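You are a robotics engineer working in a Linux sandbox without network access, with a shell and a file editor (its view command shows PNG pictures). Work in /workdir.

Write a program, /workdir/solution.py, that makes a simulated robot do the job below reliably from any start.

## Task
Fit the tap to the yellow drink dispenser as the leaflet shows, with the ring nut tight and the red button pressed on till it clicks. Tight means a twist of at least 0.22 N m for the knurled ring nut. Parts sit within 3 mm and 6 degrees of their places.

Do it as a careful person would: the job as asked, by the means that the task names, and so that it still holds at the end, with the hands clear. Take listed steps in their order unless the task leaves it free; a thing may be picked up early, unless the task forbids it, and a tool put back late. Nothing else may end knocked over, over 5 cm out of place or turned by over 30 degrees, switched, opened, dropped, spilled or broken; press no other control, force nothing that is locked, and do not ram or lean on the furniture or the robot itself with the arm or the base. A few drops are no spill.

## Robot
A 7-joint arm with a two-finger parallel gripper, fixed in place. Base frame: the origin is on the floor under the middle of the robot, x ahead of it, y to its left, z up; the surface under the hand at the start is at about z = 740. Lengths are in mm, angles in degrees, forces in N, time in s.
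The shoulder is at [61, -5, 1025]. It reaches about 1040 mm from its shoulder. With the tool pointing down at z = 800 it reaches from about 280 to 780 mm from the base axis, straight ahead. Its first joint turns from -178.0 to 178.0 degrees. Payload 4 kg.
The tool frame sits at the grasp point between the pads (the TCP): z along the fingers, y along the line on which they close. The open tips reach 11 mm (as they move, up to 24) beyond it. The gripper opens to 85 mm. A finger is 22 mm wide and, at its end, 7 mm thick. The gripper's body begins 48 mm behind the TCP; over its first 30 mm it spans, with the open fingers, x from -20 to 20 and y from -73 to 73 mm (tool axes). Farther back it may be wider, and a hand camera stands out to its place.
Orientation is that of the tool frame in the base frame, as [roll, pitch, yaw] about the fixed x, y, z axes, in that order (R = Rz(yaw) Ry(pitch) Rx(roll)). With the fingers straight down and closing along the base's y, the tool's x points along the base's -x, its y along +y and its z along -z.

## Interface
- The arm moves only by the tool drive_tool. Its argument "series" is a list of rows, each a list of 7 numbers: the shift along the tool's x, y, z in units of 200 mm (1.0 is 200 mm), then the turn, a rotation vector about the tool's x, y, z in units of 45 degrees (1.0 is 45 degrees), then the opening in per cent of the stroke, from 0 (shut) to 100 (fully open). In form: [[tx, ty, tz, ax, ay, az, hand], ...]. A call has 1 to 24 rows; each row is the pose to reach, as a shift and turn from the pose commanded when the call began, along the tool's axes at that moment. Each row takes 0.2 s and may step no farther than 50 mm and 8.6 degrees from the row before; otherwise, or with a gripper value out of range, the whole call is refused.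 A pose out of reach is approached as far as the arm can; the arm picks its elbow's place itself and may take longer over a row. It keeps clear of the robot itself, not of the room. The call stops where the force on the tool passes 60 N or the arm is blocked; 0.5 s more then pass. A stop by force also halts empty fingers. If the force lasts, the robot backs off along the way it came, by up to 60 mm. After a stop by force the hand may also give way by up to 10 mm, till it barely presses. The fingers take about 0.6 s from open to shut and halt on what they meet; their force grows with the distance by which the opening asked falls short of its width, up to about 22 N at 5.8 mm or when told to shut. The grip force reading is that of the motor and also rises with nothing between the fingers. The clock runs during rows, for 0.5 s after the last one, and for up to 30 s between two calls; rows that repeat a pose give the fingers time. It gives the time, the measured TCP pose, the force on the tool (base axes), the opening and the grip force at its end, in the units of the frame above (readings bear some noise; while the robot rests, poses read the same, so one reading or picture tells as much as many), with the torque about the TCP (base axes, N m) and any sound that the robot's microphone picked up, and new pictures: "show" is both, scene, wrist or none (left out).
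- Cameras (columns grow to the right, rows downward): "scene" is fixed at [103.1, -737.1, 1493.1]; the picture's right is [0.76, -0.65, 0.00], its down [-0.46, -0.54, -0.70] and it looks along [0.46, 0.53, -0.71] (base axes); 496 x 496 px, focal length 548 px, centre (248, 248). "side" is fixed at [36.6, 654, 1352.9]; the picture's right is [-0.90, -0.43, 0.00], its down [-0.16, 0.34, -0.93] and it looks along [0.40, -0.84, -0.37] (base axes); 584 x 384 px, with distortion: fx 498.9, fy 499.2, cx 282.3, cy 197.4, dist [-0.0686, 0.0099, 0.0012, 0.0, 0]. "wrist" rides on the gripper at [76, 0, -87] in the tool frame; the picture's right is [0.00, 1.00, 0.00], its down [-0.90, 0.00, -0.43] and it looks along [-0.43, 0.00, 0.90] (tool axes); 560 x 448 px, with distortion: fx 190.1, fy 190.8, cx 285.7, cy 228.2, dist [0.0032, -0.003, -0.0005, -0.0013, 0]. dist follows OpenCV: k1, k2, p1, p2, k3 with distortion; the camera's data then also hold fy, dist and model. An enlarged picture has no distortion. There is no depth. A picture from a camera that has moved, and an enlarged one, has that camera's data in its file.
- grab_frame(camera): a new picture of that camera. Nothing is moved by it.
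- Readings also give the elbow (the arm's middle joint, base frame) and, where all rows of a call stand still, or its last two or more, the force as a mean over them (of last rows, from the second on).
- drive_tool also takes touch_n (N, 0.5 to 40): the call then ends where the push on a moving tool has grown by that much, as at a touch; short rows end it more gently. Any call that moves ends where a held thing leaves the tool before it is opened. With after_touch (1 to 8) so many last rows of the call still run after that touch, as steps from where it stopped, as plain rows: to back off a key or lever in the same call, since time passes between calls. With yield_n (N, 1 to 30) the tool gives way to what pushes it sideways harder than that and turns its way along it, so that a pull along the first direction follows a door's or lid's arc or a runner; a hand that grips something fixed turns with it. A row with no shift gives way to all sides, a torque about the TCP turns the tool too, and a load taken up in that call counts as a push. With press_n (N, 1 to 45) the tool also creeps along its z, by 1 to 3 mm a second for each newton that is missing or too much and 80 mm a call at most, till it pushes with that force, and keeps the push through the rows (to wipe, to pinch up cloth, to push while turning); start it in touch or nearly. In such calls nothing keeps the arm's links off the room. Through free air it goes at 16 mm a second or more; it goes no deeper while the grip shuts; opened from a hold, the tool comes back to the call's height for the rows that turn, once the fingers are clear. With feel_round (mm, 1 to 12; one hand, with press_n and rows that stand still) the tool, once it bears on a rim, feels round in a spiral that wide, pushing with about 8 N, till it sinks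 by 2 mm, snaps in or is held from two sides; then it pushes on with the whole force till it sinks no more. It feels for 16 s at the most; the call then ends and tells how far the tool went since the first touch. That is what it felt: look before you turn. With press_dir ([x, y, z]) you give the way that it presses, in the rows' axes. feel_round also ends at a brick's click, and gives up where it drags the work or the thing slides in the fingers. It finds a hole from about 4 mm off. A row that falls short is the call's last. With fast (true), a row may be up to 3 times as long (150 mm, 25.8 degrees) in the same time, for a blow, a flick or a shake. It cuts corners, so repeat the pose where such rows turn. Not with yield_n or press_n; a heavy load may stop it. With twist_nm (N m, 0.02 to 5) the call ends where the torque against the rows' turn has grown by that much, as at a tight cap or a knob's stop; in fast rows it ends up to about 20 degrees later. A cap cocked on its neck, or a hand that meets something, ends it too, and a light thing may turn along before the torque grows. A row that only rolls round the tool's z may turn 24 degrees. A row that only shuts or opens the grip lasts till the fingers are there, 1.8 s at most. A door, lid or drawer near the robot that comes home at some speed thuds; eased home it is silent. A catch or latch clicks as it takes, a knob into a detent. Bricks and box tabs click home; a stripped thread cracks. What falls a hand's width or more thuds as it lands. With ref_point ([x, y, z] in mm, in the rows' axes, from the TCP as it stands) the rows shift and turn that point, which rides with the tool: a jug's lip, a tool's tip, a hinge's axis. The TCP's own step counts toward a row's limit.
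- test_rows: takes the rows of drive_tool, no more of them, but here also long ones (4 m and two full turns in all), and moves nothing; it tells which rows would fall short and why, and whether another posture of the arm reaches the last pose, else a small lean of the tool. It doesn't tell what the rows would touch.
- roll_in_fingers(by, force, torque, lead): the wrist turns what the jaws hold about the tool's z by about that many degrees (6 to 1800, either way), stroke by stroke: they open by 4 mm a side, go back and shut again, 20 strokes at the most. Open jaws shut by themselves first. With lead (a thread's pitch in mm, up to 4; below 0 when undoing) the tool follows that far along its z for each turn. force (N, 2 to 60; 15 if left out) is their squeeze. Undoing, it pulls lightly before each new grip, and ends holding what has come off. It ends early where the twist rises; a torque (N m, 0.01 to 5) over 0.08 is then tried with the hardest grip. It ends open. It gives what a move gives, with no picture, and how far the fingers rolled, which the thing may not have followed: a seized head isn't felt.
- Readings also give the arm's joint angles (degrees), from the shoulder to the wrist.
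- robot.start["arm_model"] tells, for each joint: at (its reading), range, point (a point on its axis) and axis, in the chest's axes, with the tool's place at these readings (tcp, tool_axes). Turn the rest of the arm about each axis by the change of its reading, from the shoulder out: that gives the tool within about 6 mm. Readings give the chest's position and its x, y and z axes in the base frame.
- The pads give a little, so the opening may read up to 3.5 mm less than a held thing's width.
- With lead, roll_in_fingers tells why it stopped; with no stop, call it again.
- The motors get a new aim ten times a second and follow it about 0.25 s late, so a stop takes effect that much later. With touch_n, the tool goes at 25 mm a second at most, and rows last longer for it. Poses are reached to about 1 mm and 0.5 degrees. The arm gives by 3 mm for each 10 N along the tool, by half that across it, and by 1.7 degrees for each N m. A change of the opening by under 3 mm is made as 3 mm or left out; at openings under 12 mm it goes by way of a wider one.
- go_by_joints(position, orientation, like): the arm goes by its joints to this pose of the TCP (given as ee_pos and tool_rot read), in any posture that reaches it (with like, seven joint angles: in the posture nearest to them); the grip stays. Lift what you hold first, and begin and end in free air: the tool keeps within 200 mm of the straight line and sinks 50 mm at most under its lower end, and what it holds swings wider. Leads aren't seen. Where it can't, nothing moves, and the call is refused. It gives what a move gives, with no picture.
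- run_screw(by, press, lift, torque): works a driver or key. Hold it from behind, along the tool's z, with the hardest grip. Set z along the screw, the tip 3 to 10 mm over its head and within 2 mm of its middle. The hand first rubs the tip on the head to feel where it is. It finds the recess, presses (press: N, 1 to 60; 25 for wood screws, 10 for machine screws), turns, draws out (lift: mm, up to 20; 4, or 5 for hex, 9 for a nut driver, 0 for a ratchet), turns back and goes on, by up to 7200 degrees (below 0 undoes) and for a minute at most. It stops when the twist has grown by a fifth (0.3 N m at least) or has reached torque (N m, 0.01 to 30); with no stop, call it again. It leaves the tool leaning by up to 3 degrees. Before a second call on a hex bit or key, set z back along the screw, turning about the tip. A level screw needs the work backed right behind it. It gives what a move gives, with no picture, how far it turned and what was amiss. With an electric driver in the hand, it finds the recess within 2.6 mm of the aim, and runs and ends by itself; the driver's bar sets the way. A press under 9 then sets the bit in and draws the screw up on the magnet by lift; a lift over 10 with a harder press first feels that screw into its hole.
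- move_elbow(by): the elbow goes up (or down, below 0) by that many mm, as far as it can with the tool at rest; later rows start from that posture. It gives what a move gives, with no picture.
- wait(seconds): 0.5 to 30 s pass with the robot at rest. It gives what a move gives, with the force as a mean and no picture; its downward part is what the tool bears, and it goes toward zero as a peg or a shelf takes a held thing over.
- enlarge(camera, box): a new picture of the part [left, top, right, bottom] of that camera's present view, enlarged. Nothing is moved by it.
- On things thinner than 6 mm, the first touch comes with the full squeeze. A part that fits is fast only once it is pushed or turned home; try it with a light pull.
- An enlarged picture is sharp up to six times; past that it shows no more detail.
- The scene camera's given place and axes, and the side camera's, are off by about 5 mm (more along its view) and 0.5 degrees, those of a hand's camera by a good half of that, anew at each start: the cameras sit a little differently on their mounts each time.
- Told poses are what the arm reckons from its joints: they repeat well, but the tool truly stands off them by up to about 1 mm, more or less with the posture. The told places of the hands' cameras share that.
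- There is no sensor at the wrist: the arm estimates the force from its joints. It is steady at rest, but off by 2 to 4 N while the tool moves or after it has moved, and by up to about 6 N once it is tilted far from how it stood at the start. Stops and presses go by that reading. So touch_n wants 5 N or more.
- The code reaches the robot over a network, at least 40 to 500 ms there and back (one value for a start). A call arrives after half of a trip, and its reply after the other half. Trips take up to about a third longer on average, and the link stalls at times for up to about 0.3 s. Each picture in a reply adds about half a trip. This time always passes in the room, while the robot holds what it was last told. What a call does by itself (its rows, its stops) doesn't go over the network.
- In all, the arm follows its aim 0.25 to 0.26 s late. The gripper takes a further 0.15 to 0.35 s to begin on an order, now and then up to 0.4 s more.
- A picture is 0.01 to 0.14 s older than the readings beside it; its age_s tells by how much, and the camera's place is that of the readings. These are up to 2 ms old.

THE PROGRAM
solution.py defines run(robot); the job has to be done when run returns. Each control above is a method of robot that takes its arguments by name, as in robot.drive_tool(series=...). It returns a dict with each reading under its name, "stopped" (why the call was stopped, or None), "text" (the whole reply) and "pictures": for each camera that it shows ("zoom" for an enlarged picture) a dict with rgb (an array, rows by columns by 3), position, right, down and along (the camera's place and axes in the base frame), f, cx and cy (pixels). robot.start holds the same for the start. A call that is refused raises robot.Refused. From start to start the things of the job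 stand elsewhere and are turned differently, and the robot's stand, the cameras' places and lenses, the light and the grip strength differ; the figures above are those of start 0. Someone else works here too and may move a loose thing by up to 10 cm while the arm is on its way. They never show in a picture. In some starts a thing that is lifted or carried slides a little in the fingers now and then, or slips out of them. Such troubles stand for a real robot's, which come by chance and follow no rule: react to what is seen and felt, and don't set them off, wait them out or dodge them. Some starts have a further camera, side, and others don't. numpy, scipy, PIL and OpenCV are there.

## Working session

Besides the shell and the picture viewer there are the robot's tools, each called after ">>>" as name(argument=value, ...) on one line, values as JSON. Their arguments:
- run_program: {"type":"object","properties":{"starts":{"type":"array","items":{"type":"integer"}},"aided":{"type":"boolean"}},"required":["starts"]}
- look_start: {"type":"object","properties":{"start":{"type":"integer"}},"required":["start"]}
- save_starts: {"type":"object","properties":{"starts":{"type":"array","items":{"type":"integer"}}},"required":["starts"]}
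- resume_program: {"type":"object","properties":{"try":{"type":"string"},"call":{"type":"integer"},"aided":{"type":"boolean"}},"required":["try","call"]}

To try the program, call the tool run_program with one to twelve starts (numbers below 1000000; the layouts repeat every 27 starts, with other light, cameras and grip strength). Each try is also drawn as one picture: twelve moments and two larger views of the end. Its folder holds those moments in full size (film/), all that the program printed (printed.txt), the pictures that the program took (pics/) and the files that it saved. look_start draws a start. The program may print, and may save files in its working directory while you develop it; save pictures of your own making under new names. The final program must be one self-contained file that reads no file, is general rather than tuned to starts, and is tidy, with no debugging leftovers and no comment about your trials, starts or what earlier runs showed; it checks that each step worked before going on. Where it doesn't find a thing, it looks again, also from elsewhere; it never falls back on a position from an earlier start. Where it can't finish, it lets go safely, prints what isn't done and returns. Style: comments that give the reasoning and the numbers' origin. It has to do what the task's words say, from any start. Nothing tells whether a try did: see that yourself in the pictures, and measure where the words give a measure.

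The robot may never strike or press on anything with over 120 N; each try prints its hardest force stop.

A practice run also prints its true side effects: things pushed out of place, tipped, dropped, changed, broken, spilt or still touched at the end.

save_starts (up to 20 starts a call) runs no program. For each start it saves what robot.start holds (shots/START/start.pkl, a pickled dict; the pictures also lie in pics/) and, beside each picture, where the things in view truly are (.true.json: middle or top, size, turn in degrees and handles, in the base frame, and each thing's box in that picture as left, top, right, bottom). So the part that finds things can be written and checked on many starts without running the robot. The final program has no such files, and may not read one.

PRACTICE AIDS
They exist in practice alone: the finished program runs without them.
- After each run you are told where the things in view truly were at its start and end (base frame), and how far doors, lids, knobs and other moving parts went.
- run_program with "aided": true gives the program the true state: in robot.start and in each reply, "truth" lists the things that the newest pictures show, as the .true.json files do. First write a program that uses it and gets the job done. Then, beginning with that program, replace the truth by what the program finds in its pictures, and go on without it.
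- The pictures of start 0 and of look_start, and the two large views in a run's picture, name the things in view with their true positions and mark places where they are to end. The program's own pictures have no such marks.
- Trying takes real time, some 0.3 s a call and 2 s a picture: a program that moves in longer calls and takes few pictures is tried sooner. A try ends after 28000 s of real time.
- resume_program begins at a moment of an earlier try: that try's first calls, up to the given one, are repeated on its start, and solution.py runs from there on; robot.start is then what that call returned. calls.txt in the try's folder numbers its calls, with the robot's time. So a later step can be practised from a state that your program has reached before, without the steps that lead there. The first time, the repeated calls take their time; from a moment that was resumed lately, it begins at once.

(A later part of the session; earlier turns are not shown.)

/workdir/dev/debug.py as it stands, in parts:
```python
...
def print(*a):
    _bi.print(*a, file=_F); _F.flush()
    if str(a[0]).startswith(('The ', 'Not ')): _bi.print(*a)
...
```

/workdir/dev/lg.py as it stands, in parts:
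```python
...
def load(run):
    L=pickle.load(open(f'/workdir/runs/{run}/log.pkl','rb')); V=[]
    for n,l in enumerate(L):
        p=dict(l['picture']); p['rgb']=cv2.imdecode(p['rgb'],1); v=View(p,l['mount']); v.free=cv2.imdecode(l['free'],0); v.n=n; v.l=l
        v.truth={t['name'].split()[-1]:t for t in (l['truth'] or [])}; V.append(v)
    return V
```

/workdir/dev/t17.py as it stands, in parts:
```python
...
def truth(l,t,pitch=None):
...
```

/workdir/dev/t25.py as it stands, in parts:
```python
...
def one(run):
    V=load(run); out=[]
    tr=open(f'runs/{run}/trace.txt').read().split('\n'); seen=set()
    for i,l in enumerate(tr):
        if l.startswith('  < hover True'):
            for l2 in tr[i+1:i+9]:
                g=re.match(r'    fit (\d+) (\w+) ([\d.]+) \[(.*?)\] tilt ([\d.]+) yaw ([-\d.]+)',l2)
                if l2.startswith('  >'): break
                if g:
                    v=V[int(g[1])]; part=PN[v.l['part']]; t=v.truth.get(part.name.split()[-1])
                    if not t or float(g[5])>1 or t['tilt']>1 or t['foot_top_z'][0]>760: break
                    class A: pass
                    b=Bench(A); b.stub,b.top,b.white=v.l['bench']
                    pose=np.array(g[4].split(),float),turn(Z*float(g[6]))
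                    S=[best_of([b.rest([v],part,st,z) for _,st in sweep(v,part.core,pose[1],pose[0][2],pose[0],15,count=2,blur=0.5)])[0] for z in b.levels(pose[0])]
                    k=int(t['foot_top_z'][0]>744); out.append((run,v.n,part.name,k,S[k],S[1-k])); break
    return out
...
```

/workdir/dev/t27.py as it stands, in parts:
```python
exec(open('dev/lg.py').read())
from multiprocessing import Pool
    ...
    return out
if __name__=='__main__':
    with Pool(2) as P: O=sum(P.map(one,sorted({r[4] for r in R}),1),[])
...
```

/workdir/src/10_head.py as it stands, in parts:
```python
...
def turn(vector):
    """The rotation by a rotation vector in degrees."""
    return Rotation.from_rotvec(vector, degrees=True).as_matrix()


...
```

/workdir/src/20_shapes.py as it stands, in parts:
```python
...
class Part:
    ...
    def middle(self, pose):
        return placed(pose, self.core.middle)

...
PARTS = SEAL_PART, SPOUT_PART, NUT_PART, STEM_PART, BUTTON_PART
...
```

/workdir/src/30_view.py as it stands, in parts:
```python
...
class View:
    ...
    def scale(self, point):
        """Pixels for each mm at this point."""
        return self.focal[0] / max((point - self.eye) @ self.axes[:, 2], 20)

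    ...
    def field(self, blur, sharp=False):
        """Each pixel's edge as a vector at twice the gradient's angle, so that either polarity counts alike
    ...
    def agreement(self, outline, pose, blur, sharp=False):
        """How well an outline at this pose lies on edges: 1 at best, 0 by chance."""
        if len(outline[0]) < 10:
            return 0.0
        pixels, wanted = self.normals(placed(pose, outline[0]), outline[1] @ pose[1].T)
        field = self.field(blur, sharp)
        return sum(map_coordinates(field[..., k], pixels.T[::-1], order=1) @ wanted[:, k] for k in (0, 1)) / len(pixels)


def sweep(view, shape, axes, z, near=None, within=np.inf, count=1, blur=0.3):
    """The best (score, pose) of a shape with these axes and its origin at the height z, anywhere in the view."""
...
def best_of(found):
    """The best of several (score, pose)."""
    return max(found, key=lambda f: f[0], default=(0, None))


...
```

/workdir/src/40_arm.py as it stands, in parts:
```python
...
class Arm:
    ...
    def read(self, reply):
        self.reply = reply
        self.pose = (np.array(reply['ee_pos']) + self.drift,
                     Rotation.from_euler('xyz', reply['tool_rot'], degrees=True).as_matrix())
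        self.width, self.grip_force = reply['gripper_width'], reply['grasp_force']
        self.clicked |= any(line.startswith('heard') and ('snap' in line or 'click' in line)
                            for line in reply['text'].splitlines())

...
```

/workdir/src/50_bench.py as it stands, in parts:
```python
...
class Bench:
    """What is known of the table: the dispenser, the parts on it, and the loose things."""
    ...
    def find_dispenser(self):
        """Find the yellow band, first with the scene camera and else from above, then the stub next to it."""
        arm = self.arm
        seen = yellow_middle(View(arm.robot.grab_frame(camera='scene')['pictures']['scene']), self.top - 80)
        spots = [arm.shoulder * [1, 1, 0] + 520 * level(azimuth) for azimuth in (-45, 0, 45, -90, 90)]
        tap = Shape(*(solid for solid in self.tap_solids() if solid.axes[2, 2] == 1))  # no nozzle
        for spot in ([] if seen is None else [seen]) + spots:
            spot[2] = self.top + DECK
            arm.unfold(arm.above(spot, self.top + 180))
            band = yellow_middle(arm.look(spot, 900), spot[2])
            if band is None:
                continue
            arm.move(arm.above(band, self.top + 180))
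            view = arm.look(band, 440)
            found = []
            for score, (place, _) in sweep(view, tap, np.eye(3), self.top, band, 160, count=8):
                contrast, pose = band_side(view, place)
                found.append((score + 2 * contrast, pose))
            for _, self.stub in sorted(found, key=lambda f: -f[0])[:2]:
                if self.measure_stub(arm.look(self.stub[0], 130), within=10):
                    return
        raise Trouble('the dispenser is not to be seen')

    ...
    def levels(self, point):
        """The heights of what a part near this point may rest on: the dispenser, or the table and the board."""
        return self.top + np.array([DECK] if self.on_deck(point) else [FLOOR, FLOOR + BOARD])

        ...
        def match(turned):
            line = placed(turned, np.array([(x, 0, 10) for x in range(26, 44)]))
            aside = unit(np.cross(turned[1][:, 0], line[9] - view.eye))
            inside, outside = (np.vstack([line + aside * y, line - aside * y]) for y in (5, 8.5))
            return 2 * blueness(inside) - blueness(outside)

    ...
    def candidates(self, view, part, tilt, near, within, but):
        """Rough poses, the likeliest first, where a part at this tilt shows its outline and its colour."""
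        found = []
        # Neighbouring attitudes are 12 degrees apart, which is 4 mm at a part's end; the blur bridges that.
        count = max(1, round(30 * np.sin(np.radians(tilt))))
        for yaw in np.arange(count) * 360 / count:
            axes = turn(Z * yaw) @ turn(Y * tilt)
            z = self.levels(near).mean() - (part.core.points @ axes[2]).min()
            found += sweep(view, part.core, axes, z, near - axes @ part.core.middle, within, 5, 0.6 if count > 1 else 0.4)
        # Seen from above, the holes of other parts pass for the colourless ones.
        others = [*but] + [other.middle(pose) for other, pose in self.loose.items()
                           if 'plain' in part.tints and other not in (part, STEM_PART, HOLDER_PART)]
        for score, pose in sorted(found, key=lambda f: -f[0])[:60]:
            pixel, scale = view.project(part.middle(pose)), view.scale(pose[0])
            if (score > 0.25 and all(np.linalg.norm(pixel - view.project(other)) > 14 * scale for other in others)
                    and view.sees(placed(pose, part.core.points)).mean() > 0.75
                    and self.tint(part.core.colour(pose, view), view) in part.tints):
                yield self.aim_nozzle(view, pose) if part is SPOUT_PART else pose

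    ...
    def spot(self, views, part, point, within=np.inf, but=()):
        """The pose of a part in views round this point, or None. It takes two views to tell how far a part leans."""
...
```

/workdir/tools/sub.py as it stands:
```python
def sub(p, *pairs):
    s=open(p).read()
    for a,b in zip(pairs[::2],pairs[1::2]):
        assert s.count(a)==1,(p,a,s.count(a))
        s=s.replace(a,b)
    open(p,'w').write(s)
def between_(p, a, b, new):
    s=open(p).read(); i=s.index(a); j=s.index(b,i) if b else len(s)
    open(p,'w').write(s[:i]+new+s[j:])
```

```bash
cd /workdir; cat > /tmp/e.py <<'E'
exec(open('tools/sub.py').read())
sub('src/30_view.py', '''        return sum(map_coordinates(field[..., k], pixels.T[::-1], order=1) @ wanted[:, k] for k in (0, 1)) / len(pixels)
''', '''        values = sum(map_coordinates(field[..., k], pixels.T[::-1], order=1) * wanted[:, k] for k in (0, 1))
        # Any straight edge matches an outline's long lines, so the short ones across them have to show as well.
        across = values[wanted @ wanted.mean(0) < 0]
        return values.mean() if sharp or not len(across) else min(values.mean(), across.mean() + 0.25)
''')
p='src/50_bench.py'
between_(p, "        found = []\n        # Neighbouring attitudes", "        # Seen from above", '''        # Neighbouring attitudes are 12 degrees apart, which is 4 mm at a part's end; the blur bridges that.
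        count = max(1, round(30 * np.sin(np.radians(tilt))))
        blur, found = 0.6 if count > 1 else 0.4, []
        for yaw in np.arange(count) * 360 / count:
            axes = turn(Z * yaw) @ turn(Y * tilt)
            z = self.levels(near).mean() - (part.core.points @ axes[2]).min()
            for _, pose in sweep(view, part.core, axes, z, near - axes @ part.core.middle, within, 5, blur):
                outline = part.core.outline(pose, view, 1.5)
                found.append((view.agreement(outline, pose, max(0.7, blur * view.scale(near))), pose))
''')
E
python /tmp/e.py; sed -n '/def candidates/,/def rest/p' src/50_bench.py
cat > dev/t28.py <<'E'
# single-view search for fallen parts in all logged views
exec(open('dev/lg.py').read())
import re,os
from multiprocessing import Pool
PN={p.name:p for p in PARTS}
def one(run):
    V=load(run); out=[]; done=set()
    for l in open(f'runs/{run}/trace.txt'):
        g=re.match(r'    spot \[(\d+)\] (seal|spout|ring nut|valve stem|button) ([\d.]+)@(\d+)\[(.*?)\](.*)',l)
        if not g or '@' not in g[6] or (g[1],g[2]) in done: continue
        v=V[int(g[1])]; part=PN[g[2]]; done.add((g[1],g[2]))
        if v.l['part']!=part.name or v.l['truth'] is None: continue
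        class A: pass
        b=Bench(A); b.stub,b.top,b.white=v.l['bench']; b.upset.add(part); b.fitted={p:p.seat for p in PARTS[:PARTS.index(part)]}
        t0=time.time(); b.spot([v],part,v.l['point']); s,p=best_of(b.scores); t=v.truth.get(part.name.split()[-1])
        ok=lambda c: bool(t) and np.linalg.norm(np.array(t['centre'])-c)<22
        out.append('%s %s %s old %s@%s %s new %.2f %s truth %s (%.0fs)'%(run,v.n,part.name,g[3],g[4],ok(np.array(g[5].split(),float)),s,p and ok(part.middle(p)),t and (t['centre'][2],t['tilt']),time.time()-t0))
    return out
if __name__=='__main__':
    with Pool(2) as P:
        for o in P.imap(one,sys.argv[1:]): print('\n'.join(o),flush=True)
E
timeout 570 python dev/t28.py 032_start60 030_start54 031_start59 032_start56 032_start58 032_start63 032_start66 032_start67 029_start30 026_start36 025_start40
```

```text
    def candidates(self, view, part, tilt, near, within, but):
        """Rough poses, the likeliest first, where a part at this tilt shows its outline and its colour."""
        # Neighbouring attitudes are 12 degrees apart, which is 4 mm at a part's end; the blur bridges that.
        count = max(1, round(30 * np.sin(np.radians(tilt))))
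        blur, found = 0.6 if count > 1 else 0.4, []
        for yaw in np.arange(count) * 360 / count:
            axes = turn(Z * yaw) @ turn(Y * tilt)
            z = self.levels(near).mean() - (part.core.points @ axes[2]).min()
            for _, pose in sweep(view, part.core, axes, z, near - axes @ part.core.middle, within, 5, blur):
                outline = part.core.outline(pose, view, 1.5)
                found.append((view.agreement(outline, pose, max(0.7, blur * view.scale(near))), pose))
        # Seen from above, the holes of other parts pass for the colourless ones.
        others = [*but] + [other.middle(pose) for other, pose in self.loose.items()
                           if 'plain' in part.tints and other not in (part, STEM_PART, HOLDER_PART)]
        for score, pose in sorted(found, key=lambda f: -f[0])[:60]:
            pixel, scale = view.project(part.middle(pose)), view.scale(pose[0])
            if (score > 0.25 and all(np.linalg.norm(pixel - view.project(other)) > 14 * scale for other in others)
                    and view.sees(placed(pose, part.core.points)).mean() > 0.75
                    and self.tint(part.core.colour(pose, view), view) in part.tints):
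                yield self.aim_nozzle(view, pose) if part is SPOUT_PART else pose

    def rest(self, views, part, pose, z):
032_start60 41 seal old 0.92@0 True new 0.91 True truth (752.0, 0) (15s)
032_start60 99 ring nut old 0.80@90 True new 0.80 True truth (765.0, 90) (13s)
032_start60 111 ring nut old 0.89@0 True new 0.88 True truth (755.0, 180) (17s)
032_start60 117 ring nut old 0.89@0 True new 0.88 True truth (755.0, 180) (15s)
032_start60 137 ring nut old 0.80@90 True new 0.80 True truth (766.0, 90) (18s)
032_start60 145 ring nut old 0.81@90 True new 0.81 True truth (766.0, 90) (15s)
032_start60 165 ring nut old 0.73@90 False new 0.67 False truth (922.0, 180) (20s)
032_start60 175 ring nut old 0.68@90 False new 0.52 False truth (922.0, 180) (19s)
032_start60 185 ring nut old 0.40@90 False new 0.33 False truth (922.0, 180) (12s)
032_start60 187 ring nut old 0.64@90 False new 0.36 False truth (922.0, 180) (17s)
032_start60 193 ring nut old 0.75@90 False new 0.38 False truth (922.0, 180) (17s)
032_start60 202 ring nut old 0.76@90 False new 0.40 False truth (922.0, 180) (18s)
032_start60 208 ring nut old 0.64@90 False new 0.49 False truth (922.0, 180) (15s)
032_start60 218 ring nut old 0.76@90 False new 0.30 False truth (922.0, 180) (16s)
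032_start60 228 ring nut old 0.44@90 False new 0.70 False truth (922.0, 180) (16s)
032_start60 229 ring nut old 0.68@40 False new 0.67 False truth (922.0, 180) (22s)
032_start60 239 ring nut old 0.59@40 False new 0.46 False truth (922.0, 180) (24s)
032_start60 250 ring nut old 0.68@90 False new 0.38 False truth (922.0, 180) (19s)
032_start60 257 ring nut old 0.60@90 False new 0.27 False truth (922.0, 180) (16s)
030_start54 31 seal old 0.73@90 True new 0.73 True truth (757.0, 90) (18s)
031_start59 33 spout old 0.73@90 True new 0.71 True truth (759.0, 90) (17s)
031_start59 38 spout old 0.91@0 True new 0.90 True truth (750.0, 180) (21s)
032_start56 69 button old 0.70@90 True new 0.68 True truth (898.0, 90) (11s)
032_start56 76 button old 0.90@0 True new 0.89 True truth (759.0, 180) (7s)
032_start58 39 ring nut old 0.71@90 False new 0.63 False truth (747.0, 0) (22s)
032_start58 49 ring nut old 0.81@0 True new 0.81 True truth (747.0, 0) (16s)
032_start63 74 button old 0.88@180 True new 0.87 True truth (752.0, 180) (6s)
032_start66 30 spout old 0.93@0 True new 0.92 True truth (758.0, 0) (17s)
032_start66 42 ring nut old 0.84@20 True new 0.84 True truth (747.0, 0) (13s)
032_start66 79 button old 0.91@180 True new 0.89 True truth (752.0, 180) (5s)
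032_start67 24 seal old 0.81@90 False new 0.32 False truth (752.0, 0) (18s)
032_start67 34 seal old 0.96@0 True new 0.96 True truth (752.0, 0) (17s)
032_start67 61 ring nut old 0.90@0 True new 0.90 True truth (747.0, 0) (14s)
032_start67 68 ring nut old 0.81@40 True new 0.81 True truth (765.0, 38) (14s)
032_start67 74 ring nut old 0.83@40 True new 0.83 True truth (764.0, 38) (12s)
032_start67 111 button old 0.80@0 True new 0.78 True truth (895.0, 0) (9s)
029_start30 46 ring nut old 0.73@90 True new 0.73 True truth (766.0, 90) (14s)
029_start30 52 ring nut old 0.75@90 True new 0.74 True truth (766.0, 90) (15s)
029_start30 60 ring nut old 0.39@90 False new 0.65 True truth (766.0, 90) (19s)
029_start30 61 ring nut old 0.57@90 False new 0.32 False truth (766.0, 90) (16s)
029_start30 68 ring nut old 0.22@40 False new 0.21 False truth (766.0, 90) (19s)
029_start30 73 ring nut old 0.71@90 False new 0.68 False truth (766.0, 90) (23s)
029_start30 83 ring nut old 0.74@90 False new 0.66 False truth (766.0, 90) (23s)
029_start30 93 ring nut old 0.50@90 False new 0.65 False truth (766.0, 90) (16s)
029_start30 94 ring nut old 0.65@90 False new 0.32 False truth (766.0, 90) (16s)
029_start30 104 ring nut old 0.51@90 False new 0.53 False truth (766.0, 90) (17s)
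029_start30 105 ring nut old 0.58@90 False new 0.22 False truth (766.0, 90) (14s)
029_start30 115 ring nut old 0.62@90 False new 0.48 False truth (766.0, 90) (14s)
029_start30 126 ring nut old 0.57@90 False new 0.25 False truth (766.0, 90) (16s)
029_start30 137 ring nut old 0.60@90 False new 0.31 False truth (766.0, 90) (15s)
026_start36 22 seal old 0.58@90 False new 0.31 False truth (752.0, 27) (26s)
026_start36 29 seal old 0.77@20 True new 0.78 True truth (752.0, 27) (18s)
026_start36 54 ring nut old 0.54@40 False new 0.40 False truth (755.0, 0) (25s)
026_start36 57 ring nut old 0.75@90 False new 0.57 False truth (755.0, 0) (21s)
026_start36 64 ring nut old 0.88@0 True new 0.87 True truth (755.0, 0) (14s)
026_start36 92 valve stem old 0.36@180 False new 0.43 False truth (904.0, 0) (5s)
026_start36 93 valve stem old 0.74@0 True new 0.76 True truth (904.0, 0) (5s)
026_start36 94 valve stem old 0.85@0 True new 0.85 True truth (904.0, 0) (6s)
026_start36 117 button old 0.68@90 True new 0.67 True truth (756.0, 73) (6s)
026_start36 141 button old 0.68@0 True new 0.67 True truth (754.0, 90) (6s)
```

```bash
cd /workdir; F='^      #|  > (search|confirm|choose_grasp|hover|inspect|measure_stub)|< (search|hover True|measure_stub True)'; grep -v -E "$F" runs/032_start64/trace.txt | sed -n '/fit_part seal/,/take seal/p' | cut -c1-170; echo ------; grep -v -E "$F" runs/032_start67/trace.txt | sed -n '/fit_part ring nut/,/on_stub ring/p' | cut -c1-170;  echo ------; grep -v -E "$F|    fit" runs/032_start56/trace.txt | sed -n '/fit_part button/,$p' | cut -c1-170
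```

```text
  > fit_part seal seal #34
  > pick seal #34
    spot [15, 16] seal 0.95@0[  92 -520  752]
  < confirm True [  92.3  -519.82  748.07] axis [0. 0. 1.]
  < choose_grasp [  92.3  -519.82  771.97] polar [-93.55   0.    -0.  ] pitch 0
    spot [17] holder 0.27@0[  89 -490  756]
    fit 18 seal 0.87 [  92.43 -519.8   748.07] tilt 0.0 yaw 0.0
    fit 18 seal 0.87 [  92.43 -519.8   748.07] tilt 0.0 yaw 0.0
  < choose_grasp [  92.43 -519.8   771.97] polar [-93.57   0.    -0.  ] pitch 0
  > take seal #43
------
  > fit_part ring nut spout #155
  > pick ring nut #155
    spot [56, 57] ring nut 0.86@0[  18 -626  747]
  < confirm True [  18.47 -626.01  740.33] axis [0. 0. 1.]
  < choose_grasp [  18.47 -626.01  766.53] polar [-93.71   0.    -0.  ] pitch 0
    fit 59 nut 0.84 [  18.11 -625.92  740.33] tilt 0.0 yaw 0.0
    fit 59 nut 0.84 [  18.1  -625.92  740.33] tilt 0.0 yaw 0.0
  < choose_grasp [  18.1  -625.92  766.53] polar [-93.67   0.    -0.  ] pitch 0
  > take ring nut #164
    fit 60 nut 0.71 [  18.32 -626.53  793.84] tilt 0.1 yaw 0.1
    fit 60 nut 0.71 [  18.27 -626.52  793.89] tilt 0.1 yaw 0.1
    fit 60 nut 0.71 [  18.34 -626.53  793.82] tilt 0.1 yaw 0.1
  < inspect True [ 0.24 -0.09 26.22] axis [-0. -0. -1.] x [-0.99  0.13  0.  ] n 4
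  < take True
  < pick True
  > place ring nut #173
  < inspect False
  < place False
  > pick ring nut #175
    spot [61] ring nut 0.90@0[  21 -630  747] 0.84@20[  21 -630  752] 0.77@40[  23 -630  756]
    spot [62, 63, 64] ring nut 0.87@0[  21 -630  747] 0.74@13[  21 -629  749] 0.68@20[  23 -629  748]
  < confirm True [  21.17 -629.78  740.33] axis [0. 0. 1.]
  < choose_grasp [  21.17 -629.78  766.53] polar [86.03  0.   -0.  ] pitch 0
    spot [65] valve stem 0.60@0[  62 -666  760]
    fit 66 nut 0.84 [  21.06 -629.83  740.33] tilt 0.0 yaw 0.0
    fit 66 nut 0.32 [  27.5  -631.11  740.33] tilt 0.0 yaw 0.0
  < choose_grasp [  21.06 -629.83  766.53] polar [86.04  0.   -0.  ] pitch 0
  > take ring nut #188
    fit 67 nut 0.80 [  21.08 -629.57  793.48] tilt 0.5 yaw 0.0
    fit 67 nut 0.37 [  16.1  -628.89  788.48] tilt 8.5 yaw 0.1
    fit 67 nut 0.80 [  21.06 -629.56  793.48] tilt 0.5 yaw 0.0
  < inspect True [-0.22  0.12 26.52] axis [-0.  0. -1.] x [ 0.99 -0.13 -0.  ] n 4
  < take True
  < pick True
  > place ring nut #194
  < inspect False
  < place False
  > pick ring nut #196
    spot [68] ring nut 0.81@40[ 108 -597  764] 0.78@20[ 108 -595  752] 0.72@0[ 107 -597  755]
    spot [69, 70, 71] ring nut 0.77@38[ 108 -597  766] 0.75@38[ 108 -597  766] 0.71@40[ 108 -597  764]
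  < confirm True [ 111.22 -594.34  760.26] axis [-0.49 -0.38  0.78]
  < choose_grasp [  99.74 -603.34  785.18] polar [-55.69  15.14  10.33] pitch 20
    spot [72] button 0.85@0[ 180 -533  760]
    spot [72] holder 0.29@0[ 157 -520  756]
    spot [72] valve stem 0.66@0[  62 -666  760]
    fit 73 nut 0.84 [ 110.68 -594.37  760.26] tilt 38.3 yaw -141.7
    fit 73 nut 0.19 [ 108.15 -601.8   760.26] tilt 38.3 yaw -153.2
  < choose_grasp [  99.24 -603.41  785.18] polar [-55.4   15.09  10.41] pitch 20
  > take ring nut #209
  < inspect False
  < take False
  < pick False
  > pick ring nut #215
    spot [74] ring nut 0.83@40[ 111 -595  756] 0.83@20[ 111 -595  752] 0.71@0[ 108 -598  755]
    spot [75, 76, 77] ring nut 0.77@39[ 109 -597  765] 0.77@39[ 109 -597  765] 0.76@40[ 109 -597  764]
  < confirm True [ 112.08 -594.31  760.04] axis [-0.48 -0.41  0.78]
  < choose_grasp [ 100.69 -603.88  784.79] polar [126.2   15.34  11.23] pitch 20
    spot [78] button 0.76@0[ 178 -536  752]
    spot [78] holder 0.59@0[ 124 -584  756]
    spot [78] valve stem 0.63@0[  62 -666  760]
    fit 79 nut 0.76 [ 112.15 -593.86  760.04] tilt 39.0 yaw -139.5
    fit 79 nut 0.76 [ 112.15 -593.86  760.04] tilt 39.0 yaw -139.5
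  < choose_grasp [ 100.84 -603.52  784.79] polar [126.61  15.26  11.34] pitch 20
  > take ring nut #228
    fit 80 nut 0.81 [ 112.84 -594.17  812.79] tilt 38.8 yaw -139.6
    fit 80 nut 0.53 [ 112.95 -594.07  809.49] tilt 41.5 yaw -139.6
    fit 80 nut 0.81 [ 112.85 -594.17  812.82] tilt 38.8 yaw -139.6
  < inspect True [ 5.64  0.16 27.9 ] axis [-0.34 -0.   -0.94] x [-0.94 -0.01  0.34] n 4
  < take True
  < pick True
  > place ring nut #236
    fit 81 nut 0.79 [ 366.99 -338.19  951.83] tilt 0.8 yaw 23.8
    fit 81 nut 0.79 [ 366.98 -338.2   951.83] tilt 0.8 yaw 23.8
    fit 81 nut 0.79 [ 367.02 -338.18  951.8 ] tilt 0.8 yaw 23.8
  < inspect True [ 5.61 -0.   28.05] axis [-0.34 -0.   -0.94] x [-0.94 -0.01  0.34] n 5
    fit 82 stub 0.75 [ 310.47 -363.78  940.33] tilt 0.0 yaw -156.5
    fit 83 nut 0.81 [ 310.54 -363.35  946.71] tilt 0.6 yaw 23.3
    fit 83 nut 0.81 [ 310.57 -363.33  946.7 ] tilt 0.6 yaw 23.3
    fit 83 nut 0.81 [ 310.58 -363.32  946.68] tilt 0.6 yaw 23.3
  < inspect True [ 5.5  -0.2  28.08] axis [-0.34 -0.   -0.94] x [-0.94 -0.01  0.34] n 6
  < place True
  > on_stub ring nut #250
------
  > fit_part button valve stem #303
  > pick button #303
    spot [60, 61] button 0.82@0[ 565 -435  760]
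  < confirm True [ 564.98 -434.67  748.34] axis [0. 0. 1.]
  < choose_grasp [ 564.98 -434.67  780.34] polar [-86.79   0.    -0.  ] pitch 0
    spot [62] holder 0.84@0[ 554 -478  756]
  < choose_grasp [ 565.36 -434.29  780.34] polar [-86.83   0.    -0.  ] pitch 0
  > take button #312
  < inspect True [-0.09 -0.17 32.32] axis [ 0.01 -0.   -1.  ] x [-0.61 -0.79 -0.  ] n 4
  < take True
  < pick True
  > place button #319
  < inspect False
  < place False
  > on_stub button #321
  < on_stub None
  > pick button #331
    spot [69] button 0.70@90[ 554 -205  898] 0.42@0[ 556 -204  896] 0.40@180[ 556 -204  896]
    spot [70, 71, 72] button 0.70@90[ 553 -205  898] 0.69@89[ 553 -205  898] 0.39@0[ 554 -203  896]
  < confirm True [ 544.21 -197.73  897.84] axis [ 0.8 -0.6  0. ]
  < choose_grasp [ 541.76 -195.86  911.09] polar [-15.09  -9.11 -33.79] pitch 125
    spot [73] holder 0.83@0[ 554 -479  756]
  < choose_grasp [ 541.31 -196.38  911.09] polar [-14.87  -8.98 -33.83] pitch 125
  > take button #344
  < inspect True [-4.82 -0.61 11.73] axis [0.82 0.   0.57] x [-0.57 -0.    0.82] n 4
  < take True
  < pick True
  > place button #352
  < place False
  > set_down button #353
  < set_down None
  > pick button #358
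    spot [76] button 0.90@0[ 453 -391  760] 0.86@180[ 452 -392  760] 0.57@90[ 451 -394  762]
    spot [77, 78, 79] button 0.87@180[ 452 -392  760] 0.84@177[ 452 -392  759] 0.77@0[ 452 -391  760]
  < confirm True [ 452.13 -392.02  771.3 ] axis [ 0.  0. -1.]
  < choose_grasp [ 448.06 -396.08  778.32] polar [-89.42  30.     0.3 ] pitch 150
  < choose_grasp [ 447.41 -397.45  778.32] polar [-89.27  30.     0.38] pitch 150
  > take button #372
  < inspect True [-0.96 -0.33  9.37] axis [ 0.51 -0.01  0.86] x [ 0.61  0.71 -0.36] n 4
  < take True
  < pick True
  > place button #378
  < place False
  > set_down button #379
  < set_down None
  > pick button #389
    spot [83, 84, 85] button 0.67@91[ 437 -403  762] 0.67@90[ 437 -403  762] 0.56@0[ 435 -404  752]
  < confirm True [ 426.53 -408.48  762.37] axis [ 0.87  0.49 -0.02]
  < choose_grasp [ 446.08 -403.56  781.34] polar [ 79.92 -31.93  21.95] pitch 55
  < choose_grasp [ 447.17 -402.7   781.34] polar [ 79.59 -31.8   22.13] pitch 55
  > take button #401
  < inspect True [-4.14 -0.24 27.86] axis [ 0.81  0.   -0.58] x [0.56 0.26 0.79] n 4
  < take True
  < pick True
  > place button #407
  < place False
  > set_down button #408
  < set_down None
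  > pick button #417
    spot [89, 90, 91] button 0.89@0[ 435 -400  760] 0.80@179[ 435 -401  757] 0.78@180[ 435 -400  752]
  < confirm True [ 434.78 -400.3   748.34] axis [0. 0. 1.]
  < choose_grasp [ 434.78 -400.3   780.34] polar [-88.12   0.    -0.  ] pitch 0
    spot [92] holder 0.21@0[ 536 -477  756]
    spot [92] holder 0.29@0[ 412 -390  756]
  < choose_grasp [ 435.26 -400.95  780.34] polar [-88.11   0.    -0.  ] pitch 0
  > take button #429
  < inspect True [-0.03 -0.3  32.  ] axis [-0.  0. -1.] x [-0.71 -0.71 -0.  ] n 4
  < take True
  < pick True
  > place button #435
  < inspect True [ 0.11 -0.43 31.95] axis [ 0.  0. -1.] x [-0.71 -0.71 -0.  ] n 5
  < inspect True [ 0.15 -0.43 31.9 ] axis [ 0.  0. -1.] x [-0.71 -0.71 -0.  ] n 6
  < place True
  > on_stub button #450
  < on_stub [ 0.25 -0.26  2.1 ] 0.0
  > drive_home button #455
  > press_button button #455
  < press_button True
  > on_stub button #460
  < on_stub [-0.11 -0.1   0.5 ] 0.0
  < drive_home True
  < fit_part None
The tap is fitted.
  > withdraw button #465
  < withdraw None
```

```bash
cd /workdir; ls; wc -l src/*.py; cat tools/build.sh; cat src/10_head.py src/20_shapes.py
```

```text
__pycache__
dev
pics
runs
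shots
solution.py
src
src_v1
src_v2
start0
tools
   77 src/10_head.py
  162 src/20_shapes.py
  150 src/30_view.py
  198 src/40_arm.py
  368 src/50_bench.py
  564 src/60_job.py
 1519 total
cd /workdir; cat src/*.py "$@" > solution.py; python -m py_compile solution.py && wc -l solution.py
"""Fit the tap to the drink dispenser, in the leaflet's order: seal, spout, ring nut, stem, button.

Every part is a turned shape of known size, so it is found and measured by matching its outline to the edges
in enlarged pictures of the hand camera: on the table, again in the fingers, and once more on the dispenser.
Lengths are in mm, angles in degrees, and a pose is a pair (place, 3x3 axes).
"""
from dataclasses import dataclass
from itertools import islice, product

import cv2
import numpy as np
from scipy.ndimage import map_coordinates, maximum_filter
from scipy.optimize import least_squares, minimize
from scipy.spatial.transform import Rotation

X, Y, Z = np.eye(3)


class Trouble(Exception):
    """A step cannot be finished."""


def unit(v):
    return v / np.linalg.norm(v, axis=-1, keepdims=True)


def turn(vector):
    """The rotation by a rotation vector in degrees."""
    return Rotation.from_rotvec(vector, degrees=True).as_matrix()


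def turn_from(a, b):
    """The rotation vector that takes the axes a to the axes b."""
    return Rotation.from_matrix(b @ a.T).as_rotvec(degrees=True)


def placed(pose, points):
    """Points given in a frame that stands at this pose."""
    return points @ pose[1].T + pose[0]


def joined(frame, pose):
    """A pose given in a frame, as seen from outside that frame."""
    return placed(frame, pose[0]), frame[1] @ pose[1]


def inverse(pose):
    return -pose[0] @ pose[1], pose[1].T


def raised(pose, height):
    return pose[0] + Z * height, pose[1]


def wrap(angle):
    return (angle + 180) % 360 - 180


def heading(v):
    return np.degrees(np.arctan2(v[1], v[0]))


def level(angle):
    """The level unit vector with this heading."""
    return turn(Z * angle) @ X


def between(a, b):
    return np.degrees(np.arccos(np.clip(unit(a) @ unit(b), -1, 1)))


def swing(a, b):
    """The shortest rotation vector that takes direction a to direction b."""
    axis = np.cross(a, b)
    return axis / (np.linalg.norm(axis) + 1e-12) * between(a, b)


# ---------------------------------------------------------------------------------------------------- shapes

class Lathe:
    """A turned solid, from the corners (radius, height) of its section, set at a pose in a shape's frame."""
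    CELL = 0.1

    def __init__(self, corners, place=(0, 0, 0), axes=np.eye(3), blunt=(), side_on=None):
        self.corners = np.array(corners, float)
        self.place, self.axes = np.array(place, float), axes
        self.blunt, self.side_on = blunt, side_on or blunt  # corners that show no edge, seen end on and side on
        self.low = np.array([0, self.corners[:, 1].min() - 1])
        cells = np.round((self.corners - self.low) / self.CELL).astype(np.int32)
        section = np.zeros(cells.max(0)[::-1] + 10, np.uint8)
        cv2.fillPoly(section, [cells], 1)
        # Shrunk a little, so that a point on the surface is not hidden by that same surface.
        self.section = cv2.erode(section, np.ones((5, 5), np.uint8)) > 0

    def moved(self, height):
        return Lathe(self.corners, self.place + Z * height, self.axes, self.blunt, self.side_on)

    def holds(self, points):
        q = (points - self.place) @ self.axes
        rows, columns = self.section.shape
        r = np.minimum(np.hypot(q[..., 0], q[..., 1]) / self.CELL + 0.5, columns - 1).astype(int)
        h = np.clip((q[..., 2] - self.low[1]) / self.CELL + 0.5, 0, rows - 1).astype(int)
        return self.section[h, r]

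    @staticmethod
    def circle(r, h, gap):
        a = np.linspace(0, 2 * np.pi, max(12, int(2 * np.pi * r / gap)), endpoint=False)
        return np.c_[r * np.cos(a), r * np.sin(a), h + 0 * a], np.c_[-np.sin(a), np.cos(a), 0 * a]

    def sides(self):
        return zip(self.corners, np.roll(self.corners, -1, axis=0))

    def edges(self, eye, gap):
        """Points on the rims and on the walls' contours as seen from eye, with the direction of their line."""
        eye = (eye - self.place) @ self.axes
        blunt = self.side_on if 55 < between(eye, Z) < 125 else self.blunt
        lines = [self.circle(r, h, gap) for k, (r, h) in enumerate(self.corners) if r > 0 and k not in blunt]
        for (r0, h0), (r1, h1) in self.sides():
            if r0 == r1 and h1 > h0 + 2 and np.hypot(*eye[:2]) > r0 > 0:
                h = np.arange(h0 + gap / 2, h1, gap)
                for side in (-1, 1):
                    a = np.arctan2(eye[1], eye[0]) + side * np.arccos(r0 / np.hypot(*eye[:2]))
                    lines.append((np.c_[r0 * np.cos(a) + 0 * h, r0 * np.sin(a) + 0 * h, h], np.tile(Z, (len(h), 1))))
        points, directions = (np.vstack(part) for part in zip(*lines))
        return points @ self.axes.T + self.place, directions @ self.axes.T

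    def skin(self, gap):
        """Points spread over the surface, with their outward normals."""
        rings = []
        for a, b in self.sides():
            count, (dr, dh) = int(np.linalg.norm(b - a) / gap + 0.5), unit(b - a)
            for k in range(count if a[0] + b[0] > 0 else 0):
                points, tangents = self.circle(*(a + (b - a) * (k + 0.5) / count), gap)
                rings.append((points, np.cross(tangents, Z) * dh - Z * dr))
        points, normals = (np.vstack(part) for part in zip(*rings))
        return points @ self.axes.T + self.place, normals @ self.axes.T


class Shape:
    """One or more turned solids. Its z is the axis, with z = 0 at its underside."""
    RAY = np.geomspace(0.3, 90, 70)  # distances at which a line of sight is tried

    def __init__(self, *solids, hidden_by=()):
        self.solids, self.hidden_by = solids, tuple(hidden_by)
        self.points, self.normals = (np.vstack(part) for part in zip(*(s.skin(2.0) for s in solids)))
        self.middle = (self.points.min(0) + self.points.max(0)) / 2

    def visible(self, points, eye):
        rays = points[:, None] + unit(eye - points)[:, None] * self.RAY[:, None]
        return ~np.any([s.holds(rays).any(1) for s in self.solids + self.hidden_by], axis=0)

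    def outline(self, pose, view, gap):
        """The edge points that this view sees, with their directions, in the shape's own frame."""
        eye = np.linalg.solve(pose[1], view.eye - pose[0])
        points, directions = (np.vstack(part) for part in zip(*(s.edges(eye, gap) for s in self.solids)))
        keep = self.visible(points, eye) & view.sees(placed(pose, points))
        return points[keep], directions[keep]

    def colour(self, pose, view):
        """The median colour of the surfaces that face the camera."""
        eye = np.linalg.solve(pose[1], view.eye - pose[0])
        points = self.points[self.normals @ unit(eye) > 0.6]
        points = placed(pose, points[self.visible(points, eye)])
        points = points[view.sees(points)]
        return np.median(view.sample(view.rgb, points), axis=0) + 1 if len(points) else np.ones(3)


def ring(inner, outer, height, bevel=0.8):
    """A ring with bevelled edges. Of the lower bevels only the ends of the walls can be seen."""
    return Lathe([(inner + bevel, 0), (outer - bevel, 0), (outer, bevel), (outer, height - bevel),
                  (outer - bevel, height), (inner + bevel, height), (inner, height - bevel), (inner, bevel)])


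# All sizes were measured on the parts, in enlarged pictures from several sides.
SEAL = Shape(ring(10.6, 18, 8))
SPOUT = Shape(ring(10.6, 17, 20),
              Lathe([(4.5, 16), (6.5, 16), (6.5, 44.3), (5.8, 45), (4.5, 45)], (0, 0, 10), turn(Y * 90), blunt=(0, 1)))
# The nut's 12 knurls reach out to 18 mm; between them no round edge shows.
NUT = Shape(Lathe([(11.4, 0), (16.5, 0), (17.3, 1), (17.3, 13), (16.5, 14), (11.4, 14), (10.55, 13.1), (10.55, 0.9)],
                  blunt=(2, 3)))
# The stem's spring, from 7 to 24 mm, has no straight contour; a slight taper leaves that out.
STEM = Shape(Lathe([(0, 0), (3.4, 0), (4.8, 2), (4.8, 7), (4.7, 24.3), (4.3, 24.3), (4.3, 30), (7.5, 30), (7.5, 38.9),
                    (6.6, 40), (0, 40)], blunt=(3, 4, 6), side_on=(2, 4, 6, 8)))
BUTTON = Shape(Lathe([(9.5, 0), (13.5, 0), (13.5, 17), (13.2, 17.3), (13.2, 21.3), (8, 22.7), (0, 23), (0, 18),
                      (9.5, 18)], blunt=(3, 5, 8)))
HOLDER = Shape(ring(5.5, 12.5, 16, bevel=0.7))  # the wooden socket on the parts board
# The dispenser's threaded stub, with z = 0 at its top. The dispenser's own top is 56 below.
STUB = Shape(Lathe([(5.55, -56), (22.5, -56), (21.1, -53), (10.2, -53), (10.2, -17.6), (8.55, -16.4), (8.55, -0.8),
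                    (7.9, 0), (6.75, 0), (5.55, -1.2)], blunt=(0,)))
# The dispenser, from the top of its stub, with x toward the ribs that take the spout's nozzle.
DECK, FLOOR = -56, -200  # its upper face, and the table
BAND = (-145, -32)  # the yellow band's ends
RIBS = np.array([[(23, 8, DECK), (35, 14, -32)], [(23, -14, DECK), (35, -8, -32)]])
DISPENSER = np.array([[(-172, -62, FLOOR), (50, 62, DECK)],  # the body is two boxes, for its rounded edges
                      [(-172, -72, FLOOR + 10), (52, 72, DECK - 10)],
                      [(-224, -58, FLOOR), (-172, 58, DECK - 22)], *RIBS])  # cap and handle
BOARD = 8  # the parts board's thickness


@dataclass(eq=False)
class Part:
    name: str
    shape: Shape
    tints: str
    width: float  # across the grip
    band: tuple = (0, 0)  # the heights, over its underside, between which the pads can bear on it
    hold: float = 0  # how far the fingertips must stay over its underside for it to be fitted
    seat: float = 0  # its underside's height from the stub's top when it is home
    entry: float = 0  # the same when it first meets the stub, or the stem's head
    squeeze: float = 0  # the opening that is asked to hold it
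    reversible: bool = False  # whether it fits either way up
    likeness: float = 0.52  # the least score that counts as seeing it; chance gives 0.3 to 0.4
    falls: tuple = (20, 40, 90)  # the tilts near which it may come to rest after a fall
    core: Shape = None  # its round body, if that isn't all of it

    def __post_init__(self):
        self.core = self.core or self.shape

    def foot(self, pose):
        """The height of its lowest point."""
        return placed(pose, self.shape.points)[:, 2].min()

    def middle(self, pose):
        return placed(pose, self.core.middle)

    def turned_over(self, pose):
        return placed(pose, 2 * self.core.middle), pose[1] @ turn(X * 180)


# The seal is held lightly: a full grip flattens it to 25 mm, and then it won't pass the thread.
SEAL_PART = Part('seal', SEAL, 'black', 36, (1.8, 6.2), hold=1.2, seat=-53, squeeze=31.5, reversible=True)
SPOUT_PART = Part('spout', SPOUT, 'blue', 34, (3, 17), hold=5, seat=-45, reversible=True, core=Shape(SPOUT.solids[0]))
NUT_PART = Part('ring nut', NUT, 'plain', 36, (2, 12), hold=3.5, seat=-25)
STEM_PART = Part('valve stem', STEM, 'plain or black', 15, (31, 38), hold=32.5, seat=-30, likeness=0.42, falls=(85, 180))
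BUTTON_PART = Part('button', BUTTON, 'red', 27, (2, 16), hold=8.5, seat=-8, entry=10, falls=(90, 180))
PARTS = SEAL_PART, SPOUT_PART, NUT_PART, STEM_PART, BUTTON_PART
HOLDER_PART = Part('holder', HOLDER, 'wood', 26)
```

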